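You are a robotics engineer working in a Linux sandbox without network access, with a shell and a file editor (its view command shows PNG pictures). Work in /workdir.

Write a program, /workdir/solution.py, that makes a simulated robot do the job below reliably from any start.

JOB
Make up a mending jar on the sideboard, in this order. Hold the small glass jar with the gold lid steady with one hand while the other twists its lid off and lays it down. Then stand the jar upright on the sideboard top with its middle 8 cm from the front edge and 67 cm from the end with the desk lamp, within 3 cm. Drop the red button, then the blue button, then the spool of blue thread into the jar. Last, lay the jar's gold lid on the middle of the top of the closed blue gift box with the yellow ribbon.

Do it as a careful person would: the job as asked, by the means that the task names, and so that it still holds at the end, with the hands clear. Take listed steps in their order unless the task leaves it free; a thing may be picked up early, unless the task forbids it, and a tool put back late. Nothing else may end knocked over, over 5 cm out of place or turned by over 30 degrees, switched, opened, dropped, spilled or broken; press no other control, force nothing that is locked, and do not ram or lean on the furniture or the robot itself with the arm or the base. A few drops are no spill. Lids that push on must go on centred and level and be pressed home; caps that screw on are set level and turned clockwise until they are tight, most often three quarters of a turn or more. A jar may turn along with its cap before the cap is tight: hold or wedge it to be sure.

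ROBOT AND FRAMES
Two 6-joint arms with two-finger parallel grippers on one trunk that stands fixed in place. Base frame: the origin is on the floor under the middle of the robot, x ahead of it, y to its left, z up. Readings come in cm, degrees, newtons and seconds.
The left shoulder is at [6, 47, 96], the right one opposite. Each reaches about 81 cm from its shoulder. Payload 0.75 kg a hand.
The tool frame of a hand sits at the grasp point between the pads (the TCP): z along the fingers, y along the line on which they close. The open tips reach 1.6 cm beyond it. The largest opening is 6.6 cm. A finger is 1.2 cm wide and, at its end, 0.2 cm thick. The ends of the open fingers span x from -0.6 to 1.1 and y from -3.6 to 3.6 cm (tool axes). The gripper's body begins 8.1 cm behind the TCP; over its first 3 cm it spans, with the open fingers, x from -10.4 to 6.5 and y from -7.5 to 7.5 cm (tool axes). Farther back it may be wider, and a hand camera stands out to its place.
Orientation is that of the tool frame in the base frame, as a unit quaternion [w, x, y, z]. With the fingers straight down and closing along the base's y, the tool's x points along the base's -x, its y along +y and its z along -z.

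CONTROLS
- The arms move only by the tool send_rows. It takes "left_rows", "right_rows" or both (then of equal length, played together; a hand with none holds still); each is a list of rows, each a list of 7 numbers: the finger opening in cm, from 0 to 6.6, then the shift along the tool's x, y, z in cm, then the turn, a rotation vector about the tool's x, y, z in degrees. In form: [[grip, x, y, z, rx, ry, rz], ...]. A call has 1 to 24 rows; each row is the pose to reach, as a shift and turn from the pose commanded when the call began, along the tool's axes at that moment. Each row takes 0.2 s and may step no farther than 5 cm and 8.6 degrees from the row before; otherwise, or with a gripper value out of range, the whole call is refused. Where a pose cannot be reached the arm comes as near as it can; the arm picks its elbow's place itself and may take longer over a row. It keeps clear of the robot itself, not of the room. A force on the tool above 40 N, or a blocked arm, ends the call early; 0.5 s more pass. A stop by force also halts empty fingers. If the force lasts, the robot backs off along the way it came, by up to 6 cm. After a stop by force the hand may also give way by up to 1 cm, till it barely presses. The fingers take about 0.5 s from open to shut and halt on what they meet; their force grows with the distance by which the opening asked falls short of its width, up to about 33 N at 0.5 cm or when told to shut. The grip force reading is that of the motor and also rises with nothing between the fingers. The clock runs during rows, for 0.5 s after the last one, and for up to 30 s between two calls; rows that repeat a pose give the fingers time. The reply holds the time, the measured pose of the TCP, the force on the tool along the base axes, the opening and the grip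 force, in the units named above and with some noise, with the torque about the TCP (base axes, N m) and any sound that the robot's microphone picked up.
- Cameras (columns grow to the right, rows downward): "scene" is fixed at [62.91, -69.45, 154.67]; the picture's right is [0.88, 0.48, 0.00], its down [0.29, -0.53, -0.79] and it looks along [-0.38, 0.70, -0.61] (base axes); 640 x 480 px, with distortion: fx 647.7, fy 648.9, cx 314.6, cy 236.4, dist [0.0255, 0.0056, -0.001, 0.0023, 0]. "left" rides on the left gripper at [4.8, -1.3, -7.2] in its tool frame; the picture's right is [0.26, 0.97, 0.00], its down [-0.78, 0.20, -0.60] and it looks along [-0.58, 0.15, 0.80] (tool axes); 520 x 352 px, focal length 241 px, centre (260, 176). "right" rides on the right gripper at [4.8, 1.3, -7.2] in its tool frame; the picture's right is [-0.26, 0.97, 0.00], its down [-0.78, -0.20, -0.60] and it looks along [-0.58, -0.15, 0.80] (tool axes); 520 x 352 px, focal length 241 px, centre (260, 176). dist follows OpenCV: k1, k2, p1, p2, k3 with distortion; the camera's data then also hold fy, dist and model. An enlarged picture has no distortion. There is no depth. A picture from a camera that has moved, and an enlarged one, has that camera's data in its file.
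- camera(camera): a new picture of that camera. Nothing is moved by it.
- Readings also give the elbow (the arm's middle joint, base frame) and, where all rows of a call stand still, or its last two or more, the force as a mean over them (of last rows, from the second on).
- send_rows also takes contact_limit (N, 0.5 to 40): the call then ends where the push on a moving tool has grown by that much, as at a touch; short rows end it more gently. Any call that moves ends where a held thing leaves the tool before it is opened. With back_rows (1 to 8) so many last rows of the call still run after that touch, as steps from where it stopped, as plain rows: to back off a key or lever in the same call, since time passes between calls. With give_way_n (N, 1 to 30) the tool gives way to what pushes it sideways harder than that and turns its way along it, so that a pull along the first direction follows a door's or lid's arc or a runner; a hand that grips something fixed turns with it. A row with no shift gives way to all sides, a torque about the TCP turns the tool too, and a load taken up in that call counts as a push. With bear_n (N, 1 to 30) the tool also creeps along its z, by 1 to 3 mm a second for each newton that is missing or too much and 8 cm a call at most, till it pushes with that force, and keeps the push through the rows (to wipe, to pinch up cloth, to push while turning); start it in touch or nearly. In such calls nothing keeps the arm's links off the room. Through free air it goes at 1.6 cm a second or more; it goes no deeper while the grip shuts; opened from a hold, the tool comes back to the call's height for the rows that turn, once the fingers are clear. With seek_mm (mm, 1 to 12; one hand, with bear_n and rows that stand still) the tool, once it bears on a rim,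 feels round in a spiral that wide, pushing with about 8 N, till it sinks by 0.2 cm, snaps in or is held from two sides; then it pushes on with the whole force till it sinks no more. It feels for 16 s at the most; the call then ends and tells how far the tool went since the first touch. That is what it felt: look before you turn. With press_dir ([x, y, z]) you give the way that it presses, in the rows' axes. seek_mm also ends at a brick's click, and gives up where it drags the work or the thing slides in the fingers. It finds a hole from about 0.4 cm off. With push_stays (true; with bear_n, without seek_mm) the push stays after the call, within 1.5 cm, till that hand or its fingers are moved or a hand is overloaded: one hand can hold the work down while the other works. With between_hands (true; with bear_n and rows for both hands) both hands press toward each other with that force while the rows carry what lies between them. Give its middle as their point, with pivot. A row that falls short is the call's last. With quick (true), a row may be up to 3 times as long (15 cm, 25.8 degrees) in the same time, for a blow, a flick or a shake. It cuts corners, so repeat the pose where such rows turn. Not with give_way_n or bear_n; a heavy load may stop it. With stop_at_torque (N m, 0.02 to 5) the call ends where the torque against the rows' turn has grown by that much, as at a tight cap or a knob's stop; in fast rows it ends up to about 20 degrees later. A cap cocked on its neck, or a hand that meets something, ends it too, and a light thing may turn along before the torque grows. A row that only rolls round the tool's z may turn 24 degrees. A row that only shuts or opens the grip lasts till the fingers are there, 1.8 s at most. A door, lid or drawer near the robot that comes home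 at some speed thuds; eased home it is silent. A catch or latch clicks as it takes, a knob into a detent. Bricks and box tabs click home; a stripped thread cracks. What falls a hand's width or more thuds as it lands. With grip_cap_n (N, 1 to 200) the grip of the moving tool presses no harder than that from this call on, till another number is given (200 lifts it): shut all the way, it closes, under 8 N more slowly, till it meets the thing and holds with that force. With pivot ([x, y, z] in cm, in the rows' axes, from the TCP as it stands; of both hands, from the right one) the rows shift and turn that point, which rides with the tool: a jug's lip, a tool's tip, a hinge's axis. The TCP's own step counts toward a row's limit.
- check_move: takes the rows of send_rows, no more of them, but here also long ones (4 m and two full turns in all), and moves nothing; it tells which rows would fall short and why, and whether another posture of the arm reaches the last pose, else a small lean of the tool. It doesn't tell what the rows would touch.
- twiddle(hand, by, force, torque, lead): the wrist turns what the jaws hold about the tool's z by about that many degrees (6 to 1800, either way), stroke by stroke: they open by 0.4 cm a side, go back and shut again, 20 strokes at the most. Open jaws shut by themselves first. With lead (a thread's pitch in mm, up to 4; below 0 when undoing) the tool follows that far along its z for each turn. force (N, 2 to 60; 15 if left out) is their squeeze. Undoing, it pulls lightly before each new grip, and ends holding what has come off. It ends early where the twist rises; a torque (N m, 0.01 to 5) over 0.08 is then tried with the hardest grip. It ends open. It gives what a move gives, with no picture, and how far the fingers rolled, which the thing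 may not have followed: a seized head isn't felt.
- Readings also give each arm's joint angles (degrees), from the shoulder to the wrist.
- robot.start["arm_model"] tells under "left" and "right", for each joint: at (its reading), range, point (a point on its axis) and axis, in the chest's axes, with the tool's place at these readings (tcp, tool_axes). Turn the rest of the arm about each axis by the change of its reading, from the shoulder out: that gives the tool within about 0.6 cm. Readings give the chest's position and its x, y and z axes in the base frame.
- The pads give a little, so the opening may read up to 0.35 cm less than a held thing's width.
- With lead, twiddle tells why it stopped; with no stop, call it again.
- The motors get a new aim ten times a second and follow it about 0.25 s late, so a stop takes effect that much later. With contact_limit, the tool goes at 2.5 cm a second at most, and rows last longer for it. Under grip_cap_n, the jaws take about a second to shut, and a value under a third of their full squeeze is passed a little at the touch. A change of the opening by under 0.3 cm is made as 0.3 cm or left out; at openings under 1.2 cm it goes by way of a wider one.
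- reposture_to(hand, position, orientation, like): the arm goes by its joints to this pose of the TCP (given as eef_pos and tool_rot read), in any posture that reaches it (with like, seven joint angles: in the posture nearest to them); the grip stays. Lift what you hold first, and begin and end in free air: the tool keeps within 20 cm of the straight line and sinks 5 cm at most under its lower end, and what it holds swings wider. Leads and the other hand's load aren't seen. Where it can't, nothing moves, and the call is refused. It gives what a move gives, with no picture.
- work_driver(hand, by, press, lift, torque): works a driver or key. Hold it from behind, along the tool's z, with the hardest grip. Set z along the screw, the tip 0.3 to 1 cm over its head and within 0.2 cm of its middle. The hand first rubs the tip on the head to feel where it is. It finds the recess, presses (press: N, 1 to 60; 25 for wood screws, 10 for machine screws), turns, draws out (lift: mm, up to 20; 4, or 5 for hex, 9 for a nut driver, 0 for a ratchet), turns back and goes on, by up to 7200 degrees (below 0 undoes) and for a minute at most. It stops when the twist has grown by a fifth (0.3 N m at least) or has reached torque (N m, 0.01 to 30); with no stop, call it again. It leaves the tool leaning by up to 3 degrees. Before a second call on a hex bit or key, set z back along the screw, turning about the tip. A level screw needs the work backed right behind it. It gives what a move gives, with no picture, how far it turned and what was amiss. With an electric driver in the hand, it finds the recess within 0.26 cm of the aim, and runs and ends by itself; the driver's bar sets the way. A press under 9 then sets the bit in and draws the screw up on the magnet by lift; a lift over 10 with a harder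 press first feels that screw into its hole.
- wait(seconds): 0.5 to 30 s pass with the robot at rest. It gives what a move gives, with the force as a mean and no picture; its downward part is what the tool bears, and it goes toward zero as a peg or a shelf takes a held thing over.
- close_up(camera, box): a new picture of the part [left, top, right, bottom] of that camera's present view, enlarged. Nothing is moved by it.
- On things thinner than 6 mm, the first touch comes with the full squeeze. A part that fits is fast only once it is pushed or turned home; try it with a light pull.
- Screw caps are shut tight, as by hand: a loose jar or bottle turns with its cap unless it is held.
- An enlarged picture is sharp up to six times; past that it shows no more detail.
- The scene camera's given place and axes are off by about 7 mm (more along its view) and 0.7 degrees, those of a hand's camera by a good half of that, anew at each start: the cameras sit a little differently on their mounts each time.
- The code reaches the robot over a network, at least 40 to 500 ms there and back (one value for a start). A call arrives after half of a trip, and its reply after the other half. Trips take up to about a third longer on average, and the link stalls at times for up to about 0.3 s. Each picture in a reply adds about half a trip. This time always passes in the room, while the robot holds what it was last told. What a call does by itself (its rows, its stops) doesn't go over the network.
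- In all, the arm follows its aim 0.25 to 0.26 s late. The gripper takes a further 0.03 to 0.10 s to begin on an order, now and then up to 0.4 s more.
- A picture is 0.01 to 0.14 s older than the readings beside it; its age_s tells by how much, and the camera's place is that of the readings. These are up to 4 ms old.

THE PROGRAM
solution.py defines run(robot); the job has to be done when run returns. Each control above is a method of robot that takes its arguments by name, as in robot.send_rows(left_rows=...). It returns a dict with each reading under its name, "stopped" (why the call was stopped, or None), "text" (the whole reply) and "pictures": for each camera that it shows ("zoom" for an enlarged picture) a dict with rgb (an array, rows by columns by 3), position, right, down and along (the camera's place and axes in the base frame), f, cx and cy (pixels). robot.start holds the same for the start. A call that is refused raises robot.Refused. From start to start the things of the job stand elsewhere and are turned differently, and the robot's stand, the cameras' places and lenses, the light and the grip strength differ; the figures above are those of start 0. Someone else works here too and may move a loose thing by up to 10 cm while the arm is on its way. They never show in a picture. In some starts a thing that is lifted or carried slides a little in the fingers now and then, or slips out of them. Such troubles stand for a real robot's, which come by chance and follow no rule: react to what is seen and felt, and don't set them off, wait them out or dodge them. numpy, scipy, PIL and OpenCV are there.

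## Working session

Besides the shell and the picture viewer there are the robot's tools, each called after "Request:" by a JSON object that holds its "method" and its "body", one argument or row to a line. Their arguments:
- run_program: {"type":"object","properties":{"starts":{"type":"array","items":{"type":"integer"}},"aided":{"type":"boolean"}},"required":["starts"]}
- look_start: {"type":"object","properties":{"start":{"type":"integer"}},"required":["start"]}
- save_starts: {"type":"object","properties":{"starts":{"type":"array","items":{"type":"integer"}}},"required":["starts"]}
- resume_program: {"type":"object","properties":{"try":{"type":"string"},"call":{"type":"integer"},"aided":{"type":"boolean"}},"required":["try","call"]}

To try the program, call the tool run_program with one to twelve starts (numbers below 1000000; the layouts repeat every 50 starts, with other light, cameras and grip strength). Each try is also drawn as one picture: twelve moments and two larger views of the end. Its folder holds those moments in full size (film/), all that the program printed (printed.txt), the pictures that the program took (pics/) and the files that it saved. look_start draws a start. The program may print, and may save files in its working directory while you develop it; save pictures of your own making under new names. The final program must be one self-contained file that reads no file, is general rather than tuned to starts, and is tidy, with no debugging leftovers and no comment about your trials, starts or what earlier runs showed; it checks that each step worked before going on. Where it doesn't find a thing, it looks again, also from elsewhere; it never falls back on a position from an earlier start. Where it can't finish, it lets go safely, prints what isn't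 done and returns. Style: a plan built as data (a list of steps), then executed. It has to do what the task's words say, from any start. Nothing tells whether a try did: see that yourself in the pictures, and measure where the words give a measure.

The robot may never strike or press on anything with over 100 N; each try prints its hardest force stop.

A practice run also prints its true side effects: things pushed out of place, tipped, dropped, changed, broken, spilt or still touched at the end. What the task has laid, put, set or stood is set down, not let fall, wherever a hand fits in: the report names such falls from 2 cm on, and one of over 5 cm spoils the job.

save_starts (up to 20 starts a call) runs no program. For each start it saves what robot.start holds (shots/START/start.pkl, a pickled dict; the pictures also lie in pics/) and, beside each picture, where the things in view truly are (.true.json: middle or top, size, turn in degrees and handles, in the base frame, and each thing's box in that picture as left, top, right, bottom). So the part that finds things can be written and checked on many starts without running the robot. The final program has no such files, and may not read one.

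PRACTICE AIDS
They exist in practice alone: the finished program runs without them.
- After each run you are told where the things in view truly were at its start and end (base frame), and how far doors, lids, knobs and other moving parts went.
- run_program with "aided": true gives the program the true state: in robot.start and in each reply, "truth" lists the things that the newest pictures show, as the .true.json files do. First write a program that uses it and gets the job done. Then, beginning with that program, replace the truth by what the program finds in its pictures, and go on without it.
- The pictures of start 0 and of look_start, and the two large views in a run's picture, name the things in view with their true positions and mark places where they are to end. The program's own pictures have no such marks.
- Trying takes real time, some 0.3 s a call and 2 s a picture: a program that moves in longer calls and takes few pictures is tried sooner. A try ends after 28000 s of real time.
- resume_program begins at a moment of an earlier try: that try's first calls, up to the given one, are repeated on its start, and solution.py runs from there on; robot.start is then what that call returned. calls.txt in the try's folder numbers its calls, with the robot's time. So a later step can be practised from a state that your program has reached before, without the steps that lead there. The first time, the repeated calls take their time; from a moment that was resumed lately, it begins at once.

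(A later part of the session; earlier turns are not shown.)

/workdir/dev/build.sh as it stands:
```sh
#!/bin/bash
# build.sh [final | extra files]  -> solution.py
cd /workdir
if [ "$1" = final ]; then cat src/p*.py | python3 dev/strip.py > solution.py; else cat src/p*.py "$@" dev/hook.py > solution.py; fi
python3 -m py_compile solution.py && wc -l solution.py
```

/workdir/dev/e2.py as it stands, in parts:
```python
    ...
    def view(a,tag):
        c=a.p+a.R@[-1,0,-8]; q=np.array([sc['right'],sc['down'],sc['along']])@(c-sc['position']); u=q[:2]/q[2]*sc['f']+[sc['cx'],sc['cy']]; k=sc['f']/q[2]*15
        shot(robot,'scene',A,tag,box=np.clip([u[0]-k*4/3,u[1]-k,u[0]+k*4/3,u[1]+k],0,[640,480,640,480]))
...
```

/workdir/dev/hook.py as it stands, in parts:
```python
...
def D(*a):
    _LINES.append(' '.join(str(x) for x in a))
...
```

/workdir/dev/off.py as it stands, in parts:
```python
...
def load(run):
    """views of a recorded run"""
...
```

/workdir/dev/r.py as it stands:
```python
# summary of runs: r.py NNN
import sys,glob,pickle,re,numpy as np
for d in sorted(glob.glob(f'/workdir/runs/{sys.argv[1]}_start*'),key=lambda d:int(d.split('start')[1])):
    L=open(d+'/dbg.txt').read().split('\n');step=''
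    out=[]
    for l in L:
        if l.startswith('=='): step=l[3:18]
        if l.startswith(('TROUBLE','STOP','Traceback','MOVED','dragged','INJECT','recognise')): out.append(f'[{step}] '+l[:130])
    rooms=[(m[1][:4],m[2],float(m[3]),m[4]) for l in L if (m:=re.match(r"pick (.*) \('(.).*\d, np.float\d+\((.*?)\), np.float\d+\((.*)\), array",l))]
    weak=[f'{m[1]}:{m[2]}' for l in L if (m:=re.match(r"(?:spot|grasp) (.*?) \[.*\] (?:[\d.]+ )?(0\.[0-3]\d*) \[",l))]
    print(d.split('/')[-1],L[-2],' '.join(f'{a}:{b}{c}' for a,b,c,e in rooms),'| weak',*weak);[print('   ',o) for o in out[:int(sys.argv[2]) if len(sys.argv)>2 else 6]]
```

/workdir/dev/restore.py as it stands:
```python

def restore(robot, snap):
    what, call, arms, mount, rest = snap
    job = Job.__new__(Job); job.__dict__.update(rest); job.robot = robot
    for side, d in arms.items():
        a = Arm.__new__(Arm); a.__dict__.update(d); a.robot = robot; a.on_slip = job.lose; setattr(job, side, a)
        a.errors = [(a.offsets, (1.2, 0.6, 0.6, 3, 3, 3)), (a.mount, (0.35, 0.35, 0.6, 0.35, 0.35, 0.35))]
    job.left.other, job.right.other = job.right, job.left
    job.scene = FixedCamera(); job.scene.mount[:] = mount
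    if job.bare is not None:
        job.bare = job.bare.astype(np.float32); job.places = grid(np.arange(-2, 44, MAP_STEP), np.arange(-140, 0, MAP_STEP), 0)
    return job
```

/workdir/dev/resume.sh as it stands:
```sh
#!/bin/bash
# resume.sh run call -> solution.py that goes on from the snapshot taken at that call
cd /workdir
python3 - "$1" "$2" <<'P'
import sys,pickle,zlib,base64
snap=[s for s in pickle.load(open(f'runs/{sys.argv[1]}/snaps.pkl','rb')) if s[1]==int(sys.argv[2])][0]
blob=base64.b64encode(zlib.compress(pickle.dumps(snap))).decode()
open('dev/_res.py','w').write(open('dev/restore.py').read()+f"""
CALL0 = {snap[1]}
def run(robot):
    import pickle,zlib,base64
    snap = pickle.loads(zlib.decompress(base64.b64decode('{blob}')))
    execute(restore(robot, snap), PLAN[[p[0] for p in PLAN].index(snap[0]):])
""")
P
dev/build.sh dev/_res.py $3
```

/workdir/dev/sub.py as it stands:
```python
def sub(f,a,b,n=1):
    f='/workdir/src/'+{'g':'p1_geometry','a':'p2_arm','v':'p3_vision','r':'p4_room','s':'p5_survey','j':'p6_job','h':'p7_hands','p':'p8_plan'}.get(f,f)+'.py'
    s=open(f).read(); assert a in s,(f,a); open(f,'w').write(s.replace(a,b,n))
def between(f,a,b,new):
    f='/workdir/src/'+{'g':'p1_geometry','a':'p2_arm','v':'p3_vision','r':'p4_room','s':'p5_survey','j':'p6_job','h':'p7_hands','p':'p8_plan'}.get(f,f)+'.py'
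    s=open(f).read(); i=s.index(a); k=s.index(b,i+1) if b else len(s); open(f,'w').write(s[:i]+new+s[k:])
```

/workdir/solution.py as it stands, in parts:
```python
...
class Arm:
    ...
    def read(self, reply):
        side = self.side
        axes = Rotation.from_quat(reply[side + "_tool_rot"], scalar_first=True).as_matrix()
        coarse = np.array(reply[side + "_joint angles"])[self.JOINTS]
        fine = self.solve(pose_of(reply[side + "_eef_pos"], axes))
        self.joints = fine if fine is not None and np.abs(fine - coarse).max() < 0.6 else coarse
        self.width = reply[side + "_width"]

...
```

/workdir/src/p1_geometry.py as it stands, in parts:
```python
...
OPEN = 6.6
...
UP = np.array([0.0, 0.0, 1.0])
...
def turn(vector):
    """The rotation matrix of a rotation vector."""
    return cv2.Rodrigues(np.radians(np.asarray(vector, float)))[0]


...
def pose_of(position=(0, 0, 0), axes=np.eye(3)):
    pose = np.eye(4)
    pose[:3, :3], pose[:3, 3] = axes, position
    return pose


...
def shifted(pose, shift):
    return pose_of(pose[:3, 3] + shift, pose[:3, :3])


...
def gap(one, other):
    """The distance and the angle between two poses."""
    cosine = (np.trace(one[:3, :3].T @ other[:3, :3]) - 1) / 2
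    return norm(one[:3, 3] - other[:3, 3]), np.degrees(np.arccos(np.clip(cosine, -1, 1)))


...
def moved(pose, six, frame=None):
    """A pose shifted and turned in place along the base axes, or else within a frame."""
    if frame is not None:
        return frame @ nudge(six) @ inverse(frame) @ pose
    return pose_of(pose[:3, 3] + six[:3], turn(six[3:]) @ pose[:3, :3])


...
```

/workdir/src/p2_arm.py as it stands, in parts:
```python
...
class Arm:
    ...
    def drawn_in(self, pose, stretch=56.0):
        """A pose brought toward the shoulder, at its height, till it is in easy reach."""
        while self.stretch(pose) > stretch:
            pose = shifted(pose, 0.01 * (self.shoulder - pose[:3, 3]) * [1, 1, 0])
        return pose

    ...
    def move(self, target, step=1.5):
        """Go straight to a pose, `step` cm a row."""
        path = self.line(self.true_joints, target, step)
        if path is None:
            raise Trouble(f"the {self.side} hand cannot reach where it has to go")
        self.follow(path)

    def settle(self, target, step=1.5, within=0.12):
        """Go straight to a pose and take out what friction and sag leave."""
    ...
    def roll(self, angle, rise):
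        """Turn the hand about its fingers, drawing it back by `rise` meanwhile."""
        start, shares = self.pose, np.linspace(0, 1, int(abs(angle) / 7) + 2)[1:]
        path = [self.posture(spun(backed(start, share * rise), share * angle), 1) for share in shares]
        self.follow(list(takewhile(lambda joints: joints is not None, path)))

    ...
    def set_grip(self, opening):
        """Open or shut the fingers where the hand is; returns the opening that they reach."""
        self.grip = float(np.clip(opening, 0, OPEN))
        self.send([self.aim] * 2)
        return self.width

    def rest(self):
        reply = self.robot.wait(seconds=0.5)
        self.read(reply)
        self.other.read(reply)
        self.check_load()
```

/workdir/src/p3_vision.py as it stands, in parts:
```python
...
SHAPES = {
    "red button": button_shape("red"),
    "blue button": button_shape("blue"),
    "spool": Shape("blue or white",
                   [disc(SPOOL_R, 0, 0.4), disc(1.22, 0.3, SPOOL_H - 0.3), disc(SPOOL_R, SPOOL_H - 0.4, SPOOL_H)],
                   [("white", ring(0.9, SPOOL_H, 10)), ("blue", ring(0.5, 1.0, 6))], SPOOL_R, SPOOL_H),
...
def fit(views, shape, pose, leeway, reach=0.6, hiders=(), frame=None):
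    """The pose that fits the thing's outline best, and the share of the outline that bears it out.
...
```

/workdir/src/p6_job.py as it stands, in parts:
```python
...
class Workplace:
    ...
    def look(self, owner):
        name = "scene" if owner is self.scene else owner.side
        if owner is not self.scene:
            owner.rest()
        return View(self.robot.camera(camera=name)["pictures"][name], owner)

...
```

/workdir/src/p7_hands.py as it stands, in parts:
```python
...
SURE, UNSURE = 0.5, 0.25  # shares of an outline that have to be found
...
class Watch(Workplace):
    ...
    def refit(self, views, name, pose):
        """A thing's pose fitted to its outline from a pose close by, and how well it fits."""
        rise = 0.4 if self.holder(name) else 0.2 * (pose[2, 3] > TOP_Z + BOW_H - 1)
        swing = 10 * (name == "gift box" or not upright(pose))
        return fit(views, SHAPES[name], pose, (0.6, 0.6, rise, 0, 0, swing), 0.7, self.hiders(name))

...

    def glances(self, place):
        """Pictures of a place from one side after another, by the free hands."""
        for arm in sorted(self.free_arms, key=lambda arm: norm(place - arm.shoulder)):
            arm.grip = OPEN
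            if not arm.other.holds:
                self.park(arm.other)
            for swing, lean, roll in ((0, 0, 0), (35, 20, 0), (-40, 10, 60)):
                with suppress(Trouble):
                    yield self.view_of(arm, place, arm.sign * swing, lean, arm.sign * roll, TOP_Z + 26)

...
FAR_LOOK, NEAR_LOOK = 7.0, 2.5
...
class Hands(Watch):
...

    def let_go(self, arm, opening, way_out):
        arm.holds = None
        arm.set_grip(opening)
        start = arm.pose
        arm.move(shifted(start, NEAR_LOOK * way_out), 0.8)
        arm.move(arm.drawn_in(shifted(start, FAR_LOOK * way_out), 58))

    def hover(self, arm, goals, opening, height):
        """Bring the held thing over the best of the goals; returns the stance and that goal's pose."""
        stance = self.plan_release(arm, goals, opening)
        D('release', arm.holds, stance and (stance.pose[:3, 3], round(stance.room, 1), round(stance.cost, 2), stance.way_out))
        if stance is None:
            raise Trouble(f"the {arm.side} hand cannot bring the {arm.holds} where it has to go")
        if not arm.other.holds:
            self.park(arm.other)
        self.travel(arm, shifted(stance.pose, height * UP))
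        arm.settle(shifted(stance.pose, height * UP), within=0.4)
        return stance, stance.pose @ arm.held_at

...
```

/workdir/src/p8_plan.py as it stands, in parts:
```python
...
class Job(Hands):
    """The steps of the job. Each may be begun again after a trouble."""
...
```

```bash
cd /workdir; python3 dev/r.py 040 6 | cut -c1-220
```

```text
040_start163 cpu 48 calls 271 clos:l1.6 jar:r1.3 red :l1.5 blue:r1.9 spoo:r2.7 lid:r2.6 | weak red button:0.38
040_start164 cpu 55 calls 341 clos:l1.6 jar:r1.3 red :l1.6 blue:r4.7 spoo:r2.4 lid:r2.5 lid:l1.6 | weak red button:0.32 red button:0.34
040_start170 cpu 37 calls 249 clos:l1.5 jar:r1.3 red :r1.6 blue:r1.6 spoo:r2.2 lid:r2.4 | weak
040_start171 cpu 41 calls 274 clos:l1.6 jar:r1.3 red :l1.7 blue:r1.3 spoo:r2.0 lid:r2.0 lid:l1.6 | weak
040_start172 cpu 43 calls 293 clos:l1.5 jar:r1.3 red :l0.9 blue:r1.9 spoo:l3.1 spoo:l1.8 lid:r2.6 lid:l1.8 | weak
    [drop the spool ] TROUBLE the spool has been moved 200
040_start173 cpu 32 calls 335 clos:l1.7 | weak lid:0.17
    [lay the lid dow] TROUBLE the lid is not where it was 100
    [lay the lid dow] recognise lid [31.95 -0.24 80.  ] [0. 0. 1.] [0. 0. 0. 0.] [([23.0, -27.9], 0.0, 0)]
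    [lay the lid dow] recognise lid [ 51.77 -59.09  80.  ] [0. 0. 1.] [0.   0.   0.19 0.  ] [([23.0, -27.9], 0.0, 0)]
    [lay the lid dow] recognise lid [40.9  14.23 89.9 ] [0. 0. 1.] [0.26 0.21 0.27 0.  ] [([23.0, -27.9], 0.0, 0)]
    [lay the lid dow] TROUBLE the lid is nowhere to be seen 135
    [lay the lid dow] recognise lid [ 37.88 -12.38  80.  ] [0. 0. 1.] [0.   0.   0.   0.15] []
040_start174 cpu 38 calls 269 clos:l1.6 jar:r1.3 red :r1.1 blue:l1.6 spoo:r3.0 lid:r1.8 lid:l1.5 | weak
040_start175 cpu 43 calls 312 red :r1.6 clos:l1.8 jar:r1.2 red :l2.0 blue:r0.6 spoo:r4.2 lid:r1.7 lid:l1.9 | weak
040_start177 cpu 38 calls 289 clos:l1.8 jar:r1.4 red :l1.9 blue:r1.8 spoo:l4.3 lid:r1.7 lid:l1.6 | weak jar:0.35
040_start178 cpu 33 calls 271 clos:l1.5 jar:r1.3 red :r3.2 blue:r1.2 spoo:r1.6 lid:r2.0 lid:l1.7 | weak blue button:0.35
```

```bash
cd /workdir; grep -n -A42 "== twist its lid off" runs/040_start173/dbg.txt | cut -c1-200; python3 - <<'E'
import pickle
st,log=pickle.load(open('/workdir/runs/040_start173/rec.pkl','rb'))
for i in range(70,100):
    n,kw,r=log[i]
    k=[x for x in kw if x.endswith('rows')]
    print(i+1,n,k and (k[0][:1],len(kw[k[0]])),r.get('time_s'),r.get('right_eef_pos'),r.get('right_width'),r.get('right_gripper_force'),r.get('left_width'),[l for l in r['text'].split('\n') if 'sound' in l or 'heard' in l])
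E
```

```text
50:== twist its lid off 65
51-travel right [ 38.51 -10.06 104.63] 1 2.5 4.2 [ 48.  29.  52.   1. 100. 145.]
52-   settle 0 [ 0.08  0.09 -0.61] 1.2
53-   settle 1 [0.03 0.07 0.42] 0.5
54-spot closed jar [ 38.3  -10.06  90.71] [-0.08  0.   -0.01] 0.85 [([37.9, -10.0], 90.6, 0)]
55-   settle 0 [ 0.01 -0.21  0.17] 0.2
56-spot closed jar [ 38.3  -10.    90.72] [-0.07  0.08  0.01] 0.87 [([37.9, -10.0], 90.6, 0)]
57-   settle 0 [ 0.11 -0.11  0.07] 0.4
58-   settle 1 [-0.08  0.05 -0.11] 0.2
59-   settle 2 [-0.08  0.04 -0.07] 0.0
60-apart 1.6304478494596708 -0.02061930130099654
61-   settle 0 [0.06 0.09 0.17] 0.5
62-grasp lid [-0.04 -0.09  0.05] 0.6 0.72 [ 38.47 -10.03 100.07] [([38.0, -10.0], 100.0, 1)]
63-== lay the lid down 85
64-release lid (array([ 42.11, -20.16,  81.79]), np.float64(1.7), np.float64(0.82), array([0.  , 0.01, 1.  ]))
65-travel right [ 42.11 -20.16  83.79] 37 -0.1 0.9 [ 37.  29.  93.  -0.  59. -27.]
66-grasp lid [-0.01  0.    0.01] 0.5 0.73 [ 42.31 -20.09  82.23] [([42.0, -19.9], 82.2, 0)]
67-   settle 0 [-0.15 -0.15  0.16] 0.1
68-   settle 1 [-0.09 -0.15 -0.13] 0.3
69-   settle 2 [ 0.07 -0.02 -0.04] 0.1
70-   touch 0.35 [ 0.11  0.13 -0.01]
71-spot lid [ 44.25 -18.74  80.  ] [1.97 1.23 0.  ] 0.17 [([42.4, -19.9], 87.1, 2)]
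72-TROUBLE the lid is not where it was 100
73-== lay the lid down 100
74-grasp jar [-0.03 -0.   -0.1 ] 1.0 0.58 [ 38.27 -10.01  90.33] [([37.9, -10.1], 90.3, 1)]
75-travel right [ 16.32 -32.25 114.01] 1 0.0 0.6 [ 55. -31. 103.  -0. 108.  -0.]
76-travel right [ 38.82 -21.08 106.  ] 1 2.5 4.2 [38. 12. 75.  0. 93.  2.]
77-travel right [ 37.22 -34.36 106.  ] 1 1.5 3.2 [ 12. -12. 105.  18.  77. -62.]
78-travel right [ 38.24 -12.48 106.  ] 1 2.0 3.7 [ 50.  19.  65.  -8.  90. 113.]
79-  level lid [31.95 -0.24 80.  ] [0. 0. 1.] [0. 0. 0. 0.]
80-  leaning lid [32.62 -0.5  79.73] [0.45 0.26 0.86] [0. 0. 0. 0.]
81-recognise lid [31.95 -0.24 80.  ] [0. 0. 1.] [0. 0. 0. 0.] [([23.0, -27.9], 0.0, 0)]
82-travel right [ 38.35 -40.34 106.  ] 1 2.5 4.2 [12. -6. 97.  0. 89.  2.]
83-travel right [ 30.87 -51.43 106.  ] 1 2.5 4.2 [-25. -26. 118.  19.  82. -71.]
84-travel right [ 41.76 -32.42 106.  ] 1 1.5 3.2 [ 26.   1.  89.  -8.  84. 118.]
85-  level lid [ 51.77 -59.09  80.  ] [0. 0. 1.] [0.   0.   0.19 0.  ]
86-  leaning lid [ 51.15 -59.15  81.76] [-0.4   0.08  0.91] [0.   0.   0.27 0.  ]
87-recognise lid [ 51.77 -59.09  80.  ] [0. 0. 1.] [0.   0.   0.19 0.  ] [([23.0, -27.9], 0.0, 0)]
88-travel right [ 33.56  -8.97 106.  ] 1 1.1 2.8 [54. 23. 58. -0. 99.  1.]
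89-travel right [ 41.88 -13.7  106.  ] 1 2.5 4.2 [ 37.  17.  70.  16.  81. -52.]
90-travel right [ 30.38  -3.68 106.  ] 1 2.5 4.2 [ 64.  24.  56.  -8.  93. 110.]
91-  level lid [40.9  14.23 89.9 ] [0. 0. 1.] [0.26 0.21 0.27 0.  ]
92-  leaning lid [40.43 14.23 87.6 ] [0.04 0.64 0.77] [0.23 0.23 0.35 0.  ]
71 camera [] None None None None None []
72 camera [] None None None None None []
73 send_rows ('r', 6) 136.0 [38.12, -10.29, 100.43] 6.6 0.2 5.39 []
74 wait [] 137.2 [38.12, -10.29, 100.43] 6.6 0.1 5.39 []
75 camera [] None None None None None []
76 send_rows ('r', 4) 138.8 [38.21, -10.11, 97.83] 6.6 0.0 5.39 []
77 send_rows ('r', 1) 139.7 [38.02, -9.95, 97.65] 6.6 0.0 5.39 []
78 send_rows ('r', 1) 140.6 [38.02, -9.96, 97.69] 6.6 0.1 5.39 []
79 send_rows ('r', 2) 142.4 [38.05, -9.95, 97.69] 5.08 28.9 5.39 []
80 send_rows ('r', 24) 147.8 [38.22, -10.13, 97.8] 5.06 28.3 5.39 []
81 send_rows ('r', 18) 152.1 [38.2, -10.08, 97.92] 5.06 28.8 5.39 []
82 send_rows ('r', 7) 154.2 [38.13, -10.14, 99.55] 5.06 28.6 5.39 []
83 send_rows ('r', 2) 155.5 [38.21, -10.04, 101.72] 5.06 28.8 5.39 []
84 wait [] 156.7 [38.2, -10.05, 101.96] 5.06 28.3 5.39 []
85 camera [] None None None None None []
86 send_rows ('r', 24) 164.5 [37.51, -17.13, 101.89] 5.06 28.2 5.39 []
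87 send_rows ('r', 16) 168.4 [41.98, -20.01, 84.26] 5.06 28.3 5.39 []
88 wait [] 169.5 [41.97, -20.02, 84.12] 5.06 27.9 5.39 []
89 camera [] None None None None None []
90 camera [] None None None None None []
91 send_rows ('r', 3) 171.6 [41.74, -20.21, 82.6] 5.06 28.7 5.39 []
92 send_rows ('r', 1) 172.4 [41.8, -20.2, 82.31] 5.06 28.4 5.39 []
93 send_rows ('r', 1) 173.3 [41.96, -20.07, 82.4] 5.06 28.4 5.39 []
94 send_rows ('r', 3) 174.5 [42.0, -19.92, 81.94] 5.06 28.4 5.39 []
95 send_rows ('r', 1) 175.4 [42.01, -19.91, 81.94] 5.06 28.2 5.39 []
96 send_rows ('r', 2) 177.1 [42.01, -19.89, 81.94] 6.36 0.1 5.39 []
97 send_rows ('r', 4) 178.6 [41.94, -19.89, 84.15] 6.36 0.1 5.39 []
98 send_rows ('r', 4) 180.0 [41.85, -19.78, 88.92] 6.36 0.0 5.39 []
99 wait [] 181.2 [41.85, -19.75, 89.0] 6.36 0.0 5.39 []
100 camera [] None None None None None []
```

View /workdir/runs/040_start173/film.png

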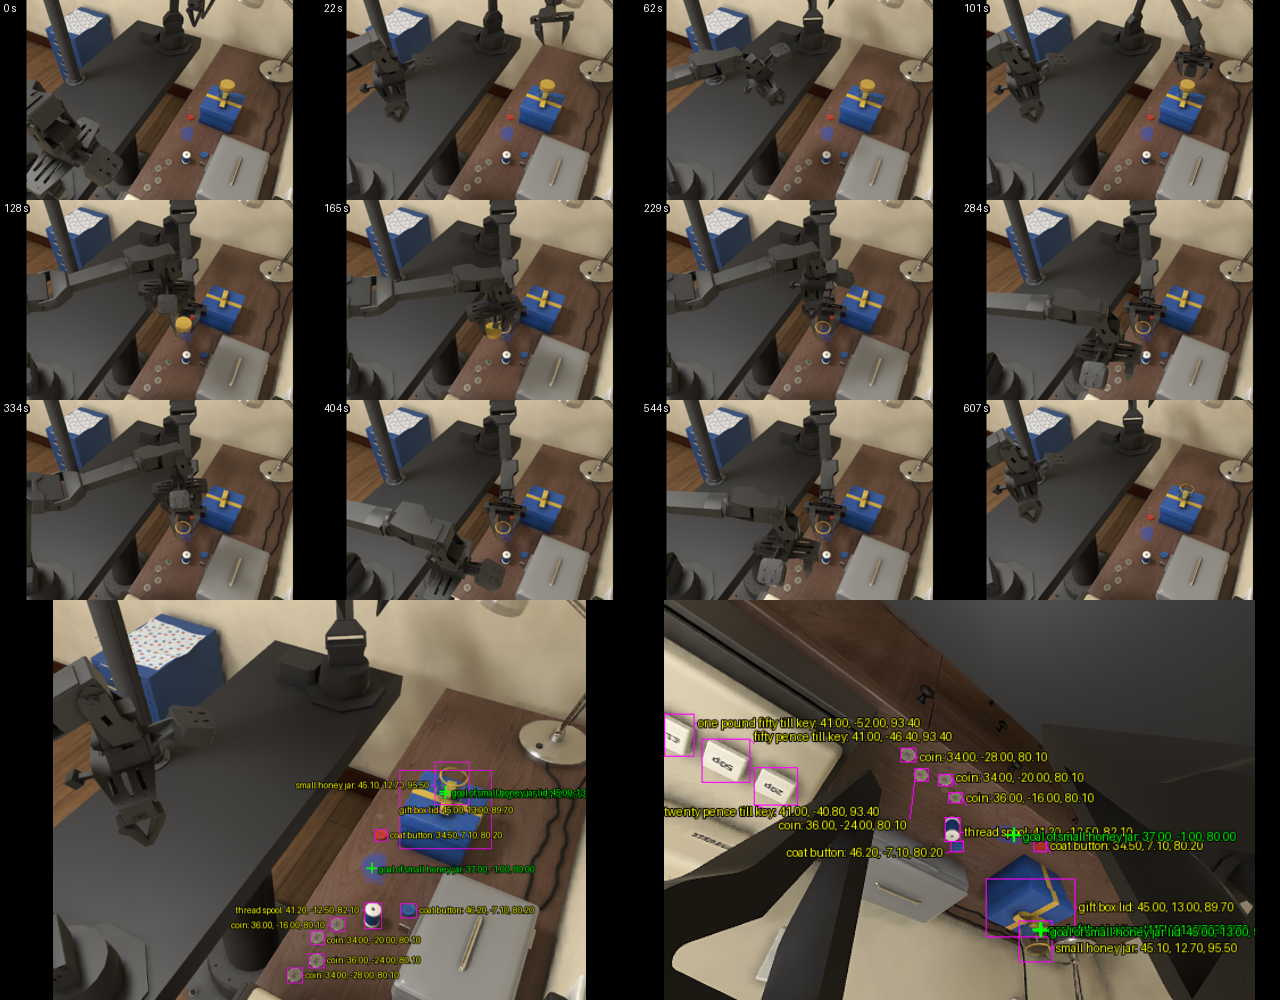

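```bash
cd /workdir; python3 - <<'E'
import pickle,cv2,numpy as np
st,log=pickle.load(open('/workdir/runs/040_start173/rec.pkl','rb'))
ims=[]
for i in range(84,112):
    n,kw,r=log[i]
    tr=[(t['centre'],t['tilt']) for t in r.get('truth') or [] if 'jar lid' in t['name']]
    if i>95: print(i+1,n,kw.get('camera'),r.get('time_s'),r.get('right_eef_pos'),r.get('right_width'),tr, [l for l in r['text'].split('\n') if 'thud' in l])
    for k,p in (r.get('pictures') or {}).items():
        if i+1 in (89,100,102,104,105,106,107,108): 
            im=cv2.resize(p['rgb'][...,::-1],(520,352)); cv2.putText(im,f'{i+1} {k}',(5,20),0,0.7,(255,255,255),2); ims.append(im)
ims=(ims+[ims[0]*0]*3)[:4]
cv2.imwrite('dev/m1.png',np.vstack([np.hstack(ims[:2]),np.hstack(ims[2:4])]))
print(log[95][2]['text']); print(log[96][2]['text'][:600])
E
```

```text
97 send_rows None 178.6 [41.94, -19.89, 84.15] 6.36 [([42.5, -20.1, 83.2], 3)] []
98 send_rows None 180.0 [41.85, -19.78, 88.92] 6.36 [([42.4, -19.9, 87.9], 2)] []
99 wait None 181.2 [41.85, -19.75, 89.0] 6.36 [([42.4, -19.9, 88.0], 2)] []
100 camera right None None None [([42.4, -19.9, 88.0], 2)] []
101 wait None 182.6 [41.9, -19.72, 89.06] 6.36 [([42.4, -19.9, 88.1], 2)] []
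102 camera left None None None [([42.4, -19.9, 88.1], 2)] []
103 send_rows None 187.6 [16.14, -32.59, 114.12] 6.36 [([16.4, -32.7, 113.2], 3)] []
104 camera scene None None None [([16.3, -32.7, 113.2], 3)] []
105 send_rows None 191.2 [38.87, -21.05, 105.59] 6.36 [([23.0, -27.9, 0.8], 0)] ['heard: thud']
106 wait None 192.4 [38.95, -21.05, 105.57] 6.36 [([23.0, -27.9, 0.8], 0)] []
107 camera right None None None [([23.0, -27.9, 0.8], 0)] []
108 send_rows None 195.3 [36.86, -34.5, 106.23] 6.36 [([23.0, -27.9, 0.8], 0)] []
109 wait None 196.4 [36.84, -34.55, 106.22] 6.36 [([23.0, -27.9, 0.8], 0)] []
110 camera right None None None [([23.0, -27.9, 0.8], 0)] []
111 send_rows None 202.2 [37.86, -14.96, 105.7] 6.36 [([23.0, -27.9, 0.8], 0)] []
112 send_rows None 203.4 [38.01, -12.27, 105.63] 6.36 [([23.0, -27.9, 0.8], 0)] []
time_s: 177.1
left_eef_pos: [38.18, -9.66, 93.69]
left_tool_rot: [0.416, 0.607, -0.403, 0.545]
left_force: [-0.8, 2.0, 0.0]
left_mean force: [-0.68, 1.18, -0.14]
left_ft_torque: [-0.04, 0.05, 0.02]
left_width: 5.39
left_gripper_force: 28.8
left_joint angles: [55.8, 39.6, 0.0, 93.3, 157.0, 41.7, 20.4]
left_elbow: [19.31, 27.4, 115.3]
right_eef_pos: [42.01, -19.89, 81.94]
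right_tool_rot: [-0.005, -0.532, 0.846, -0.015]
right_force: [-3.8, -4.2, -1.5]
right_mean force: [2.55, 2.42, 0.58]
right_ft_torque: [0.35, -0.29, 0.01]
right_width: 6.36
right_gripper_force: 0.1
right_joint angles: [37.7, 30.9, 0.0, 93.2, -1.9, 56.8, -25.7]
right_elbow: [22.2, -34.49, 118.7]
right joints allow a turn about the tool's z of: [200.0, -150.0]
chest position: [-0.0, 0.01, 96.01]
chest axes: [[1.0, 0.0, 0.0], [0.0, 1.0, 0.0], [0.0, 0.0, 1.0]]
time_s: 178.6
left_eef_pos: [38.17, -9.66, 93.68]
left_tool_rot: [0.416, 0.606, -0.403, 0.545]
left_force: [-0.8, 0.8, 0.1]
left_ft_torque: [-0.02, 0.04, 0.03]
left_width: 5.39
left_gripper_force: 29.0
left_joint angles: [55.8, 39.7, 0.0, 93.3, 157.0, 41.7, 20.4]
left_elbow: [19.31, 27.4, 115.3]
right_eef_pos: [41.94, -19.89, 84.15]
right_tool_rot: [-0.01, -0.532, 0.846, -0.015]
right_force: [-2.4, -2.8, -9.4]
right_ft_torque: [0.23, -0.39, 0.05]
right_width: 6.36
right_gripper_force: 0.1
right_joint angles: [37.8, 28.8, 0.0, 91.8, -1.9, 60.7, -25.7]
right_elbow: [21.6, -34.91, 119.41]
right j
```

View /workdir/dev/m1.png

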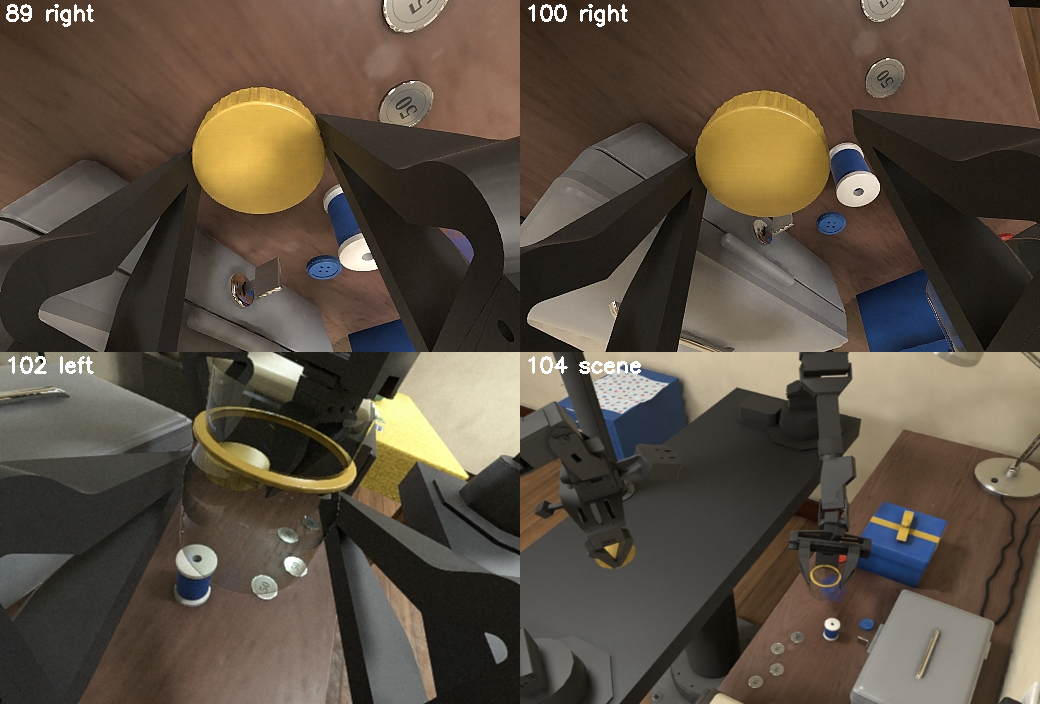

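```bash
cd /workdir; cat > dev/x_d.py <<'E'

def _cling(self):
    arm = self.right
    def lid():
        arm.rest(); r = REC.log[-1][2]
        return [(t['centre'], t['tilt']) for t in r.get('truth') or [] if 'jar lid' in t['name']]
    self.look(arm)
    down = shifted(arm.pose, -7.05 * UP)
    def updown(what, act):
        arm.settle(shifted(down, UP), 0.8); arm.settle(down, 0.4)
        D('EXP down', lid()); act(); D('EXP after', what, lid())
        arm.move(shifted(down, 2.0 * UP), 0.8)
        D('EXP up', lid())
    updown('nothing', lambda: None)
    updown('open wide', lambda: arm.set_grip(OPEN))
    updown('roll', lambda: (arm.roll(25, 0), arm.roll(-50, 0), arm.roll(25, 0)))
    updown('regrip', lambda: (arm.set_grip(0), arm.set_grip(OPEN)))
    updown('press', lambda: (arm.move(shifted(down, -0.8 * UP), 0.3), arm.move(down, 0.3)))
    updown('tilt', lambda: [arm.move(down @ pose_of(axes=turn([a, 0, 0])), 0.7) for a in (6, -6, 0)])
PLAN = [("lay the lid down", _cling, ())]
ATTEMPTS = 1
Job.give_up = lambda self: None
E
dev/resume.sh 040_start173 100 dev/x_d.py
```

```text
2018 solution.py
```

Request:
{"method": "resume_program", "body": {
  "try": "040_start173",
  "call": 100,
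  "aided": true
}}

```text
start 173: the program ran to its end; ended at 261 s after 69 calls; force stops 0; side effects: jar small is still touched; picture: runs/041_start173/film.png
truly, at the start (base frame, cm): small honey jar middle [45.0, 13.0, 95.5], turned -90.0 degrees; sideboard top top [49.8, -4.0, 80.0], turned -90.0 degrees; coat button middle [34.5, 7.1, 80.2], turned 177.0 degrees; jar small top [45.0, 13.0, 92.7], turned -90.0 degrees; coat button middle [46.2, -7.1, 80.2], turned 135.0 degrees; thread spool middle [41.2, -12.5, 82.1], turned -25.0 degrees; small honey jar lid middle [45.0, 13.0, 98.2], turned -90.0 degrees; gift box lid middle [45.0, 13.0, 89.7], turned -90.0 degrees; fifty pence till key middle [41.0, -46.4, 93.4], slid to -0.0 (shut 0.0, open 0.4); one pound fifty till key middle [41.0, -52.0, 93.4], slid to -0.0 (shut 0.0, open 0.4); twenty pence till key middle [41.0, -40.8, 93.4], slid to -0.0 (shut 0.0, open 0.4); clear till key middle [41.0, -57.6, 93.4], slid to -0.0 (shut 0.0, open 0.4); cash till key middle [41.0, -63.2, 93.4], slid to -0.0 (shut 0.0, open 0.4); shop till middle [48.0, -52.0, 90.2], turned -90.0 degrees; till drawer middle [42.6, -52.0, 83.2], slid to 0.0 (shut 0.0, open 15.0); gift box middle [45.0, 13.0, 84.8], turned -90.0 degrees
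truly, at the end (base frame, cm): small honey jar middle [37.9, -10.1, 93.4], turned -81.0 degrees; sideboard top top [49.8, -4.0, 80.0], turned -90.0 degrees; coat button middle [34.5, 7.1, 80.2], turned 177.0 degrees; jar small top [37.9, -10.0, 90.6], turned -81.0 degrees; coat button middle [46.2, -7.1, 80.2], turned 135.0 degrees; thread spool middle [41.2, -12.5, 82.1], turned -25.0 degrees; small honey jar lid middle [41.7, -19.7, 80.8], turned 103.0 degrees; gift box lid middle [45.0, 13.0, 89.7], turned -90.0 degrees; coin middle [36.0, -16.0, 80.1], turned -90.0 degrees; coin middle [36.0, -24.0, 80.1], turned -90.0 degrees; coin middle [34.0, -20.0, 80.1], turned -90.0 degrees; cash box key middle [48.9, -13.1, 83.6], turned to 0.0 degrees (shut 0.0, open 90.0); coin middle [34.0, -28.0, 80.1], turned -90.0 degrees; cash box lid middle [57.8, -13.0, 87.6], turned to -0.0 degrees (shut 0.0, open 105.0); cash box middle [58.0, -13.0, 82.6], turned -90.0 degrees; gift box middle [45.0, 13.0, 84.8], turned -90.0 degrees
truly, parts that move: fifty pence till key slides from 0 (shut) to 4 (open) mm: -0 at the start, -0 to -0 on the way, -0 at the end; one pound fifty till key slides from 0 (shut) to 4 (open) mm: -0 at the start, -0 to -0 on the way, -0 at the end; twenty pence till key slides from 0 (shut) to 4 (open) mm: -0 at the start, -0 to -0 on the way, -0 at the end; clear till key slides from 0 (shut) to 4 (open) mm: -0 at the start, -0 to -0 on the way, -0 at the end; cash till key slides from 0 (shut) to 4 (open) mm: -0 at the start, -0 to -0 on the way, -0 at the end; till drawer slides from 0 (shut) to 150 (open) mm: 0 at the start, 0 to 0 on the way, 0 at the end; desk lamp switch slides from 0 (shut) to 2 (open) mm: -0 at the start, -0 to -0 on the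 way, -0 at the end; cash box key turns from 0 (shut) to 90 (open) degrees: 0 at the start, 0 to 0 on the way, 0 at the end
```

```bash
cd /workdir; r=$(ls -d runs/*_start173 | tail -1); echo $r; grep -E "EXP|TROUBLE|Error" $r/dbg.txt | cut -c1-170
```

```text
runs/041_start173
EXP down [([42.5, -19.8, 81.0], 2)]
EXP after nothing [([42.4, -19.8, 81.0], 2)]
EXP up [([42.5, -20.1, 82.8], 2)]
EXP down [([42.3, -20.0, 80.9], 1)]
EXP after open wide [([42.3, -20.0, 80.9], 1)]
EXP up [([42.2, -19.9, 82.9], 1)]
EXP down [([42.4, -20.0, 80.9], 1)]
EXP after roll [([42.3, -20.1, 80.8], 0)]
EXP up [([42.2, -20.0, 80.8], 0)]
EXP down [([42.2, -20.0, 80.8], 0)]
EXP after regrip [([41.7, -19.7, 80.8], 0)]
EXP up [([41.7, -19.7, 80.8], 0)]
EXP down [([41.7, -19.7, 80.8], 0)]
EXP after press [([41.7, -19.7, 80.8], 0)]
EXP up [([41.7, -19.7, 80.8], 0)]
EXP down [([41.7, -19.7, 80.8], 0)]
EXP after tilt [([41.7, -19.7, 80.8], 0)]
EXP up [([41.7, -19.7, 80.8], 0)]
```

```bash
cd /workdir; python3 - <<'E'
import sys; sys.path.insert(0,'dev')
from sub import *
between('h','    def let_go(self','    def hover(','''    def let_go(self, arm, opening, way_out):
        """Open the fingers and draw the hand away, twisting it free of a thing that clings."""
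        name, arm.holds = arm.holds, None
        arm.set_grip(opening)
        start = arm.pose
        for twist in (12, 24, 24, 24):
            arm.move(shifted(start, 2 * way_out), 0.7)
            if name not in self.things or not self.clings(self.look(arm), name):
                break
            for angle in (0, twist, -twist, 0):
                arm.move(moved(start, (0, 0, 0, 0, 0, angle), self.things[name]), 0.7)
        arm.move(arm.drawn_in(shifted(start, FAR_LOOK * way_out), 58))

''')
sub('h','''    def glances(self, place):''','''    def clings(self, view, name):
        """Whether a thing that was just let go shows on a finger rather than where it was put."""
        arm, leeway = view.owner, (0.2, 0.2, 0.2, 0, 0, 0)
        aside = np.array([0, arm.width - arm.held_width, 0]) / 2
        hanging = max(fit([view], SHAPES[name], view.tool @ shifted(arm.held_at, side * aside), leeway, 0.4)[1]
                      for side in (-1, 1))
        D('clings', name, round(hanging, 2), round(self.refit([view], name, self.things[name])[1], 2))
        return hanging > max(self.refit([view], name, self.things[name])[1] + 0.15, UNSURE)

    def glances(self, place):''')
E
echo 'PLAN = PLAN[:6]' > dev/x_d.py; dev/resume.sh 040_start173 85 dev/x_d.py
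```

```text
2012 solution.py
```

Request:
{"method": "resume_program", "body": {
  "try": "040_start173",
  "call": 85,
  "aided": true
}}

```text
start 173: the program ran to its end; ended at 249 s after 65 calls; force stops 0; side effects: none; picture: runs/042_start173/film.png
truly, at the start (base frame, cm): small honey jar middle [45.0, 13.0, 95.5], turned -90.0 degrees; sideboard top top [49.8, -4.0, 80.0], turned -90.0 degrees; coat button middle [34.5, 7.1, 80.2], turned 177.0 degrees; jar small top [45.0, 13.0, 92.7], turned -90.0 degrees; coat button middle [46.2, -7.1, 80.2], turned 135.0 degrees; thread spool middle [41.2, -12.5, 82.1], turned -25.0 degrees; small honey jar lid middle [45.0, 13.0, 98.2], turned -90.0 degrees; gift box lid middle [45.0, 13.0, 89.7], turned -90.0 degrees; fifty pence till key middle [41.0, -46.4, 93.4], slid to -0.0 (shut 0.0, open 0.4); one pound fifty till key middle [41.0, -52.0, 93.4], slid to -0.0 (shut 0.0, open 0.4); twenty pence till key middle [41.0, -40.8, 93.4], slid to -0.0 (shut 0.0, open 0.4); clear till key middle [41.0, -57.6, 93.4], slid to -0.0 (shut 0.0, open 0.4); cash till key middle [41.0, -63.2, 93.4], slid to -0.0 (shut 0.0, open 0.4); shop till middle [48.0, -52.0, 90.2], turned -90.0 degrees; till drawer middle [42.6, -52.0, 83.2], slid to 0.0 (shut 0.0, open 15.0); gift box middle [45.0, 13.0, 84.8], turned -90.0 degrees
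truly, at the end (base frame, cm): small honey jar middle [37.0, -2.1, 83.2], turned -63.0 degrees; sideboard top top [49.8, -4.0, 80.0], turned -90.0 degrees; coat button middle [34.5, 7.1, 80.2], turned 177.0 degrees; jar small top [37.0, -2.1, 80.4], turned -63.0 degrees; coat button middle [46.2, -7.1, 80.2], turned 135.0 degrees; thread spool middle [41.2, -12.5, 82.1], turned -25.0 degrees; small honey jar lid middle [42.5, -20.0, 80.8], turned 92.0 degrees; gift box lid middle [45.0, 13.0, 89.7], turned -90.0 degrees; coin middle [36.0, -16.0, 80.1], turned -90.0 degrees; cash box key middle [48.9, -13.1, 83.6], turned to 0.0 degrees (shut 0.0, open 90.0); gift box middle [45.0, 13.0, 84.8], turned -90.0 degrees; coin middle [34.0, -20.0, 80.1], turned -90.0 degrees; coin middle [36.0, -24.0, 80.1], turned -90.0 degrees; cash box lid middle [57.8, -13.0, 87.6], turned to -0.0 degrees (shut 0.0, open 105.0); cash box middle [58.0, -13.0, 82.6], turned -90.0 degrees; coin middle [34.0, -28.0, 80.1], turned -90.0 degrees
truly, parts that move: fifty pence till key slides from 0 (shut) to 4 (open) mm: -0 at the start, -0 to -0 on the way, -0 at the end; one pound fifty till key slides from 0 (shut) to 4 (open) mm: -0 at the start, -0 to -0 on the way, -0 at the end; twenty pence till key slides from 0 (shut) to 4 (open) mm: -0 at the start, -0 to -0 on the way, -0 at the end; clear till key slides from 0 (shut) to 4 (open) mm: -0 at the start, -0 to -0 on the way, -0 at the end; cash till key slides from 0 (shut) to 4 (open) mm: -0 at the start, -0 to -0 on the way, -0 at the end; till drawer slides from 0 (shut) to 150 (open) mm: 0 at the start, 0 to 0 on the way, 0 at the end; desk lamp switch slides from 0 (shut) to 2 (open) mm: -0 at the start, -0 to -0 on the way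, -0 at the end; cash box key turns from 0 (shut) to 90 (open) degrees: 0 at the start, 0 to 0 on the way, 0 at the end
```

```bash
cd /workdir; r=$(ls -d runs/*_start173 | tail -1); echo $r; grep -E "clings|spot|TROUBLE|Error|==" $r/dbg.txt | cut -c1-170
```

```text
runs/042_start173
== lay the lid down 85
clings lid 0.87 0.25
clings lid 1.0 1.0
spot lid [ 42.76 -20.2   80.  ] [ 0.54 -0.12  0.  ] 1.0 [([42.5, -20.0], 80.0, 0)]
== stand the jar on its spot 109
spot jar [ 38.08 -10.17  90.43] [-0.28 -0.06  0.07] 0.98 [([37.9, -10.1], 90.2, 1)]
spot jar [ 38.11 -10.19  90.29] [-0.24 -0.08 -0.05] 1.0 [([37.9, -10.1], 90.2, 1)]
clings jar 1.0 1.0
spot jar [37.34 -2.33 80.  ] [-0.05 -0.49  0.  ] 1.0 [([37.0, -2.1], 80.0, 0)]
```

```bash
cd /workdir; python3 - <<'E'
import sys; sys.path.insert(0,'dev')
from sub import *
between('h','    def clings(self','    def glances(','''    def clings(self, view, name):
        """Whether a thing that was just let go shows at the fingers rather than where it was put."""
        put, held = self.things[name], view.tool @ view.owner.held_at
        stayed, came = (fit([view], SHAPES[name], guess, (0.6, 0.6, 0.4, 0, 0, 0), 0.8) for guess in (put, held))
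        pose, support = came if came[1] > stayed[1] + 0.1 else stayed
        D('clings', name, round(stayed[1], 2), round(came[1], 2), gap(pose, put)[0].round(2), gap(pose, held)[0].round(2))
        return support > SURE and gap(pose, held)[0] < gap(pose, put)[0]

''')
E
dev/resume.sh 040_start173 85
```

```text
2010 solution.py
```

Request:
{"method": "resume_program", "body": {
  "try": "040_start173",
  "call": 85,
  "aided": true
}}

```text
start 173: the program ran to its end; ended at 468 s after 230 calls; force stops 0; side effects: none; picture: runs/043_start173/film.png
truly, at the start (base frame, cm): small honey jar middle [45.0, 13.0, 95.5], turned -90.0 degrees; sideboard top top [49.8, -4.0, 80.0], turned -90.0 degrees; coat button middle [34.5, 7.1, 80.2], turned 177.0 degrees; jar small top [45.0, 13.0, 92.7], turned -90.0 degrees; coat button middle [46.2, -7.1, 80.2], turned 135.0 degrees; thread spool middle [41.2, -12.5, 82.1], turned -25.0 degrees; small honey jar lid middle [45.0, 13.0, 98.2], turned -90.0 degrees; gift box lid middle [45.0, 13.0, 89.7], turned -90.0 degrees; fifty pence till key middle [41.0, -46.4, 93.4], slid to -0.0 (shut 0.0, open 0.4); one pound fifty till key middle [41.0, -52.0, 93.4], slid to -0.0 (shut 0.0, open 0.4); twenty pence till key middle [41.0, -40.8, 93.4], slid to -0.0 (shut 0.0, open 0.4); clear till key middle [41.0, -57.6, 93.4], slid to -0.0 (shut 0.0, open 0.4); cash till key middle [41.0, -63.2, 93.4], slid to -0.0 (shut 0.0, open 0.4); shop till middle [48.0, -52.0, 90.2], turned -90.0 degrees; till drawer middle [42.6, -52.0, 83.2], slid to 0.0 (shut 0.0, open 15.0); gift box middle [45.0, 13.0, 84.8], turned -90.0 degrees
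truly, at the end (base frame, cm): small honey jar middle [37.1, -1.8, 83.2], turned -61.0 degrees; sideboard top top [49.8, -4.0, 80.0], turned -90.0 degrees; coat button middle [36.2, -2.1, 80.6], turned 136.0 degrees; jar small top [37.1, -1.8, 80.4], turned -61.0 degrees; coat button middle [38.0, -1.3, 81.1], turned -166.0 degrees; thread spool middle [37.1, -1.8, 83.5], turned -14.0 degrees; small honey jar lid middle [45.2, 12.5, 92.9], turned 85.0 degrees; gift box lid middle [45.0, 13.0, 89.7], turned -90.0 degrees; twenty pence till key middle [41.0, -40.8, 93.4], slid to -0.0 (shut 0.0, open 0.4); fifty pence till key middle [41.0, -46.4, 93.4], slid to -0.0 (shut 0.0, open 0.4); one pound fifty till key middle [41.0, -52.0, 93.4], slid to -0.0 (shut 0.0, open 0.4); coin middle [34.0, -28.0, 80.1], turned -90.0 degrees; coin middle [36.0, -24.0, 80.1], turned -90.0 degrees; coin middle [34.0, -20.0, 80.1], turned -90.0 degrees; coin middle [36.0, -16.0, 80.1], turned -90.0 degrees
truly, parts that move: fifty pence till key slides from 0 (shut) to 4 (open) mm: -0 at the start, -0 to -0 on the way, -0 at the end; one pound fifty till key slides from 0 (shut) to 4 (open) mm: -0 at the start, -0 to -0 on the way, -0 at the end; twenty pence till key slides from 0 (shut) to 4 (open) mm: -0 at the start, -0 to -0 on the way, -0 at the end; clear till key slides from 0 (shut) to 4 (open) mm: -0 at the start, -0 to -0 on the way, -0 at the end; cash till key slides from 0 (shut) to 4 (open) mm: -0 at the start, -0 to -0 on the way, -0 at the end; till drawer slides from 0 (shut) to 150 (open) mm: 0 at the start, 0 to 0 on the way, 0 at the end; cash box key turns from 0 (shut) to 90 (open) degrees: 0 at the start, 0 to 0 on the way, 0 at the end; cash box lid turns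 from 0 (shut) to 105 (open) degrees: -0 at the start, -0 to -0 on the way, -0 at the end
```

```bash
cd /workdir; r=$(ls -d runs/*_start173 | tail -1); echo $r; grep -E "clings|TROUBLE|Error|in jar" $r/dbg.txt | cut -c1-170; grep -E "in jar" runs/040_start178/dbg.txt; grep -E "wiped|TROUBLE" runs/040_start16[34]/dbg.txt | cut -c1-120
```

```text
runs/043_start173
clings lid 0.87 0.87 1.97 0.6
clings lid 1.0 1.0 0.61 2.06
clings jar 1.0 1.0 0.11 2.04
in jar red button 0.248
in jar blue button 0.411
in jar spool 0.641
clings lid 1.0 1.0 0.1 1.65
clings lid 0.65 0.67 0.52 2.22
in jar red button 0.296
in jar blue button 0.33
in jar spool 0.493
runs/040_start163/dbg.txt:wiped [ 1.38  1.2  -0.06] [3.7  4.71 0.  ]
runs/040_start163/dbg.txt:wiped [ 3.58  4.11 -0.09] [3.7  4.71 0.  ]
runs/040_start164/dbg.txt:wiped [-0.15  2.18 -0.84] [-0.12 10.57  0.  ]
runs/040_start164/dbg.txt:wiped [-0.    2.19 -0.05] [-0.09 10.5   0.  ]
runs/040_start164/dbg.txt:wiped [ 0.06  6.3  -0.09] [-0.09 10.5   0.  ]
runs/040_start164/dbg.txt:wiped [-0.08 10.27 -0.11] [-0.09 10.5   0.  ]
```

```bash
cd /workdir; dev/build.sh final; awk 'length>110{print FILENAME":"FNR": "length}' solution.py | tr '\n' ' '; python3 - <<'E'
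import ast,re
src=open('/workdir/solution.py').read(); t=ast.parse(src)
names=set()
for n in ast.walk(t):
    if isinstance(n,(ast.FunctionDef,ast.ClassDef)): names.add(n.name)
    elif isinstance(n,ast.Name) and isinstance(n.ctx,ast.Store): names.add(n.id)
    elif isinstance(n,ast.Attribute) and isinstance(n.ctx,ast.Store): names.add(n.attr)
    elif isinstance(n,ast.alias): names.add(n.asname or n.name)
print([n for n in names if len(re.findall(r'\b'+re.escape(n)+r'\b',src))<2])
for f in ast.walk(t):
    if isinstance(f,ast.FunctionDef):
        st={n.id for n in ast.walk(f) if isinstance(n,ast.Name) and isinstance(n.ctx,ast.Store)}|{a.arg for a in f.args.args}
        ld={n.id for n in ast.walk(f) if isinstance(n,ast.Name) and isinstance(n.ctx,ast.Load)}
        u=st-ld-{'_','self'}
        if u: print(f.name,u)
E
awk 'length>110' solution.py; cat dev/strip.py; grep -n -E "\bD\(|TRUTH|SNAP" solution.py
```

```text
1918 solution.py
solution.py:314: 112 solution.py:394: 114 solution.py:602: 114 solution.py:1023: 111 solution.py:1068: 111 solution.py:1252: 113 solution.py:1440: 111 solution.py:1785: 114 solution.py:1801: 125 ['run']
        short = "out of reach" in reply["text"] or gap(self.forward(self.aim), self.forward(self.joints))[0] > 5
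        ways = [-share * press * UP for share in (0.3, 0.6, 1)] + [share * shift - press * UP for share in shares]
                   [disc(SPOOL_R, 0, 0.4), disc(1.22, 0.3, SPOOL_H - 0.3), disc(SPOOL_R, SPOOL_H - 0.4, SPOOL_H)],
        ways = np.concatenate([[2 * UP], ring(0.7, 2, 12), ring(1.6, 2, 12), ring(3, 2, 12), ring(4.5, 2, 12)])
        poses.update({arm.holds: arm.pose @ arm.held_at for arm in self.arms if arm.holds not in (None, name)})
        stayed, came = (fit([view], SHAPES[name], guess, (0.6, 0.6, 0.4, 0, 0, 0), 0.8) for guess in (put, held))
        options = [(spun(goal, heading) @ tool, cost) for goal, cost in goals for heading in range(0, 360, 10)]
                asides = [(pose_of(self.jar_spot + (0, 2, height)), 0.05 * height) for height in range(11, 24, 2)]
        goals = [(pose_of(place), 0.4 * norm(place - spot) - 0.5 * room) for place, room in zip(places, rooms) if room > 0.2]
import sys,re
for l in sys.stdin:
    if not re.match(r'\s*D\(',l): sys.stdout.write(l)
```

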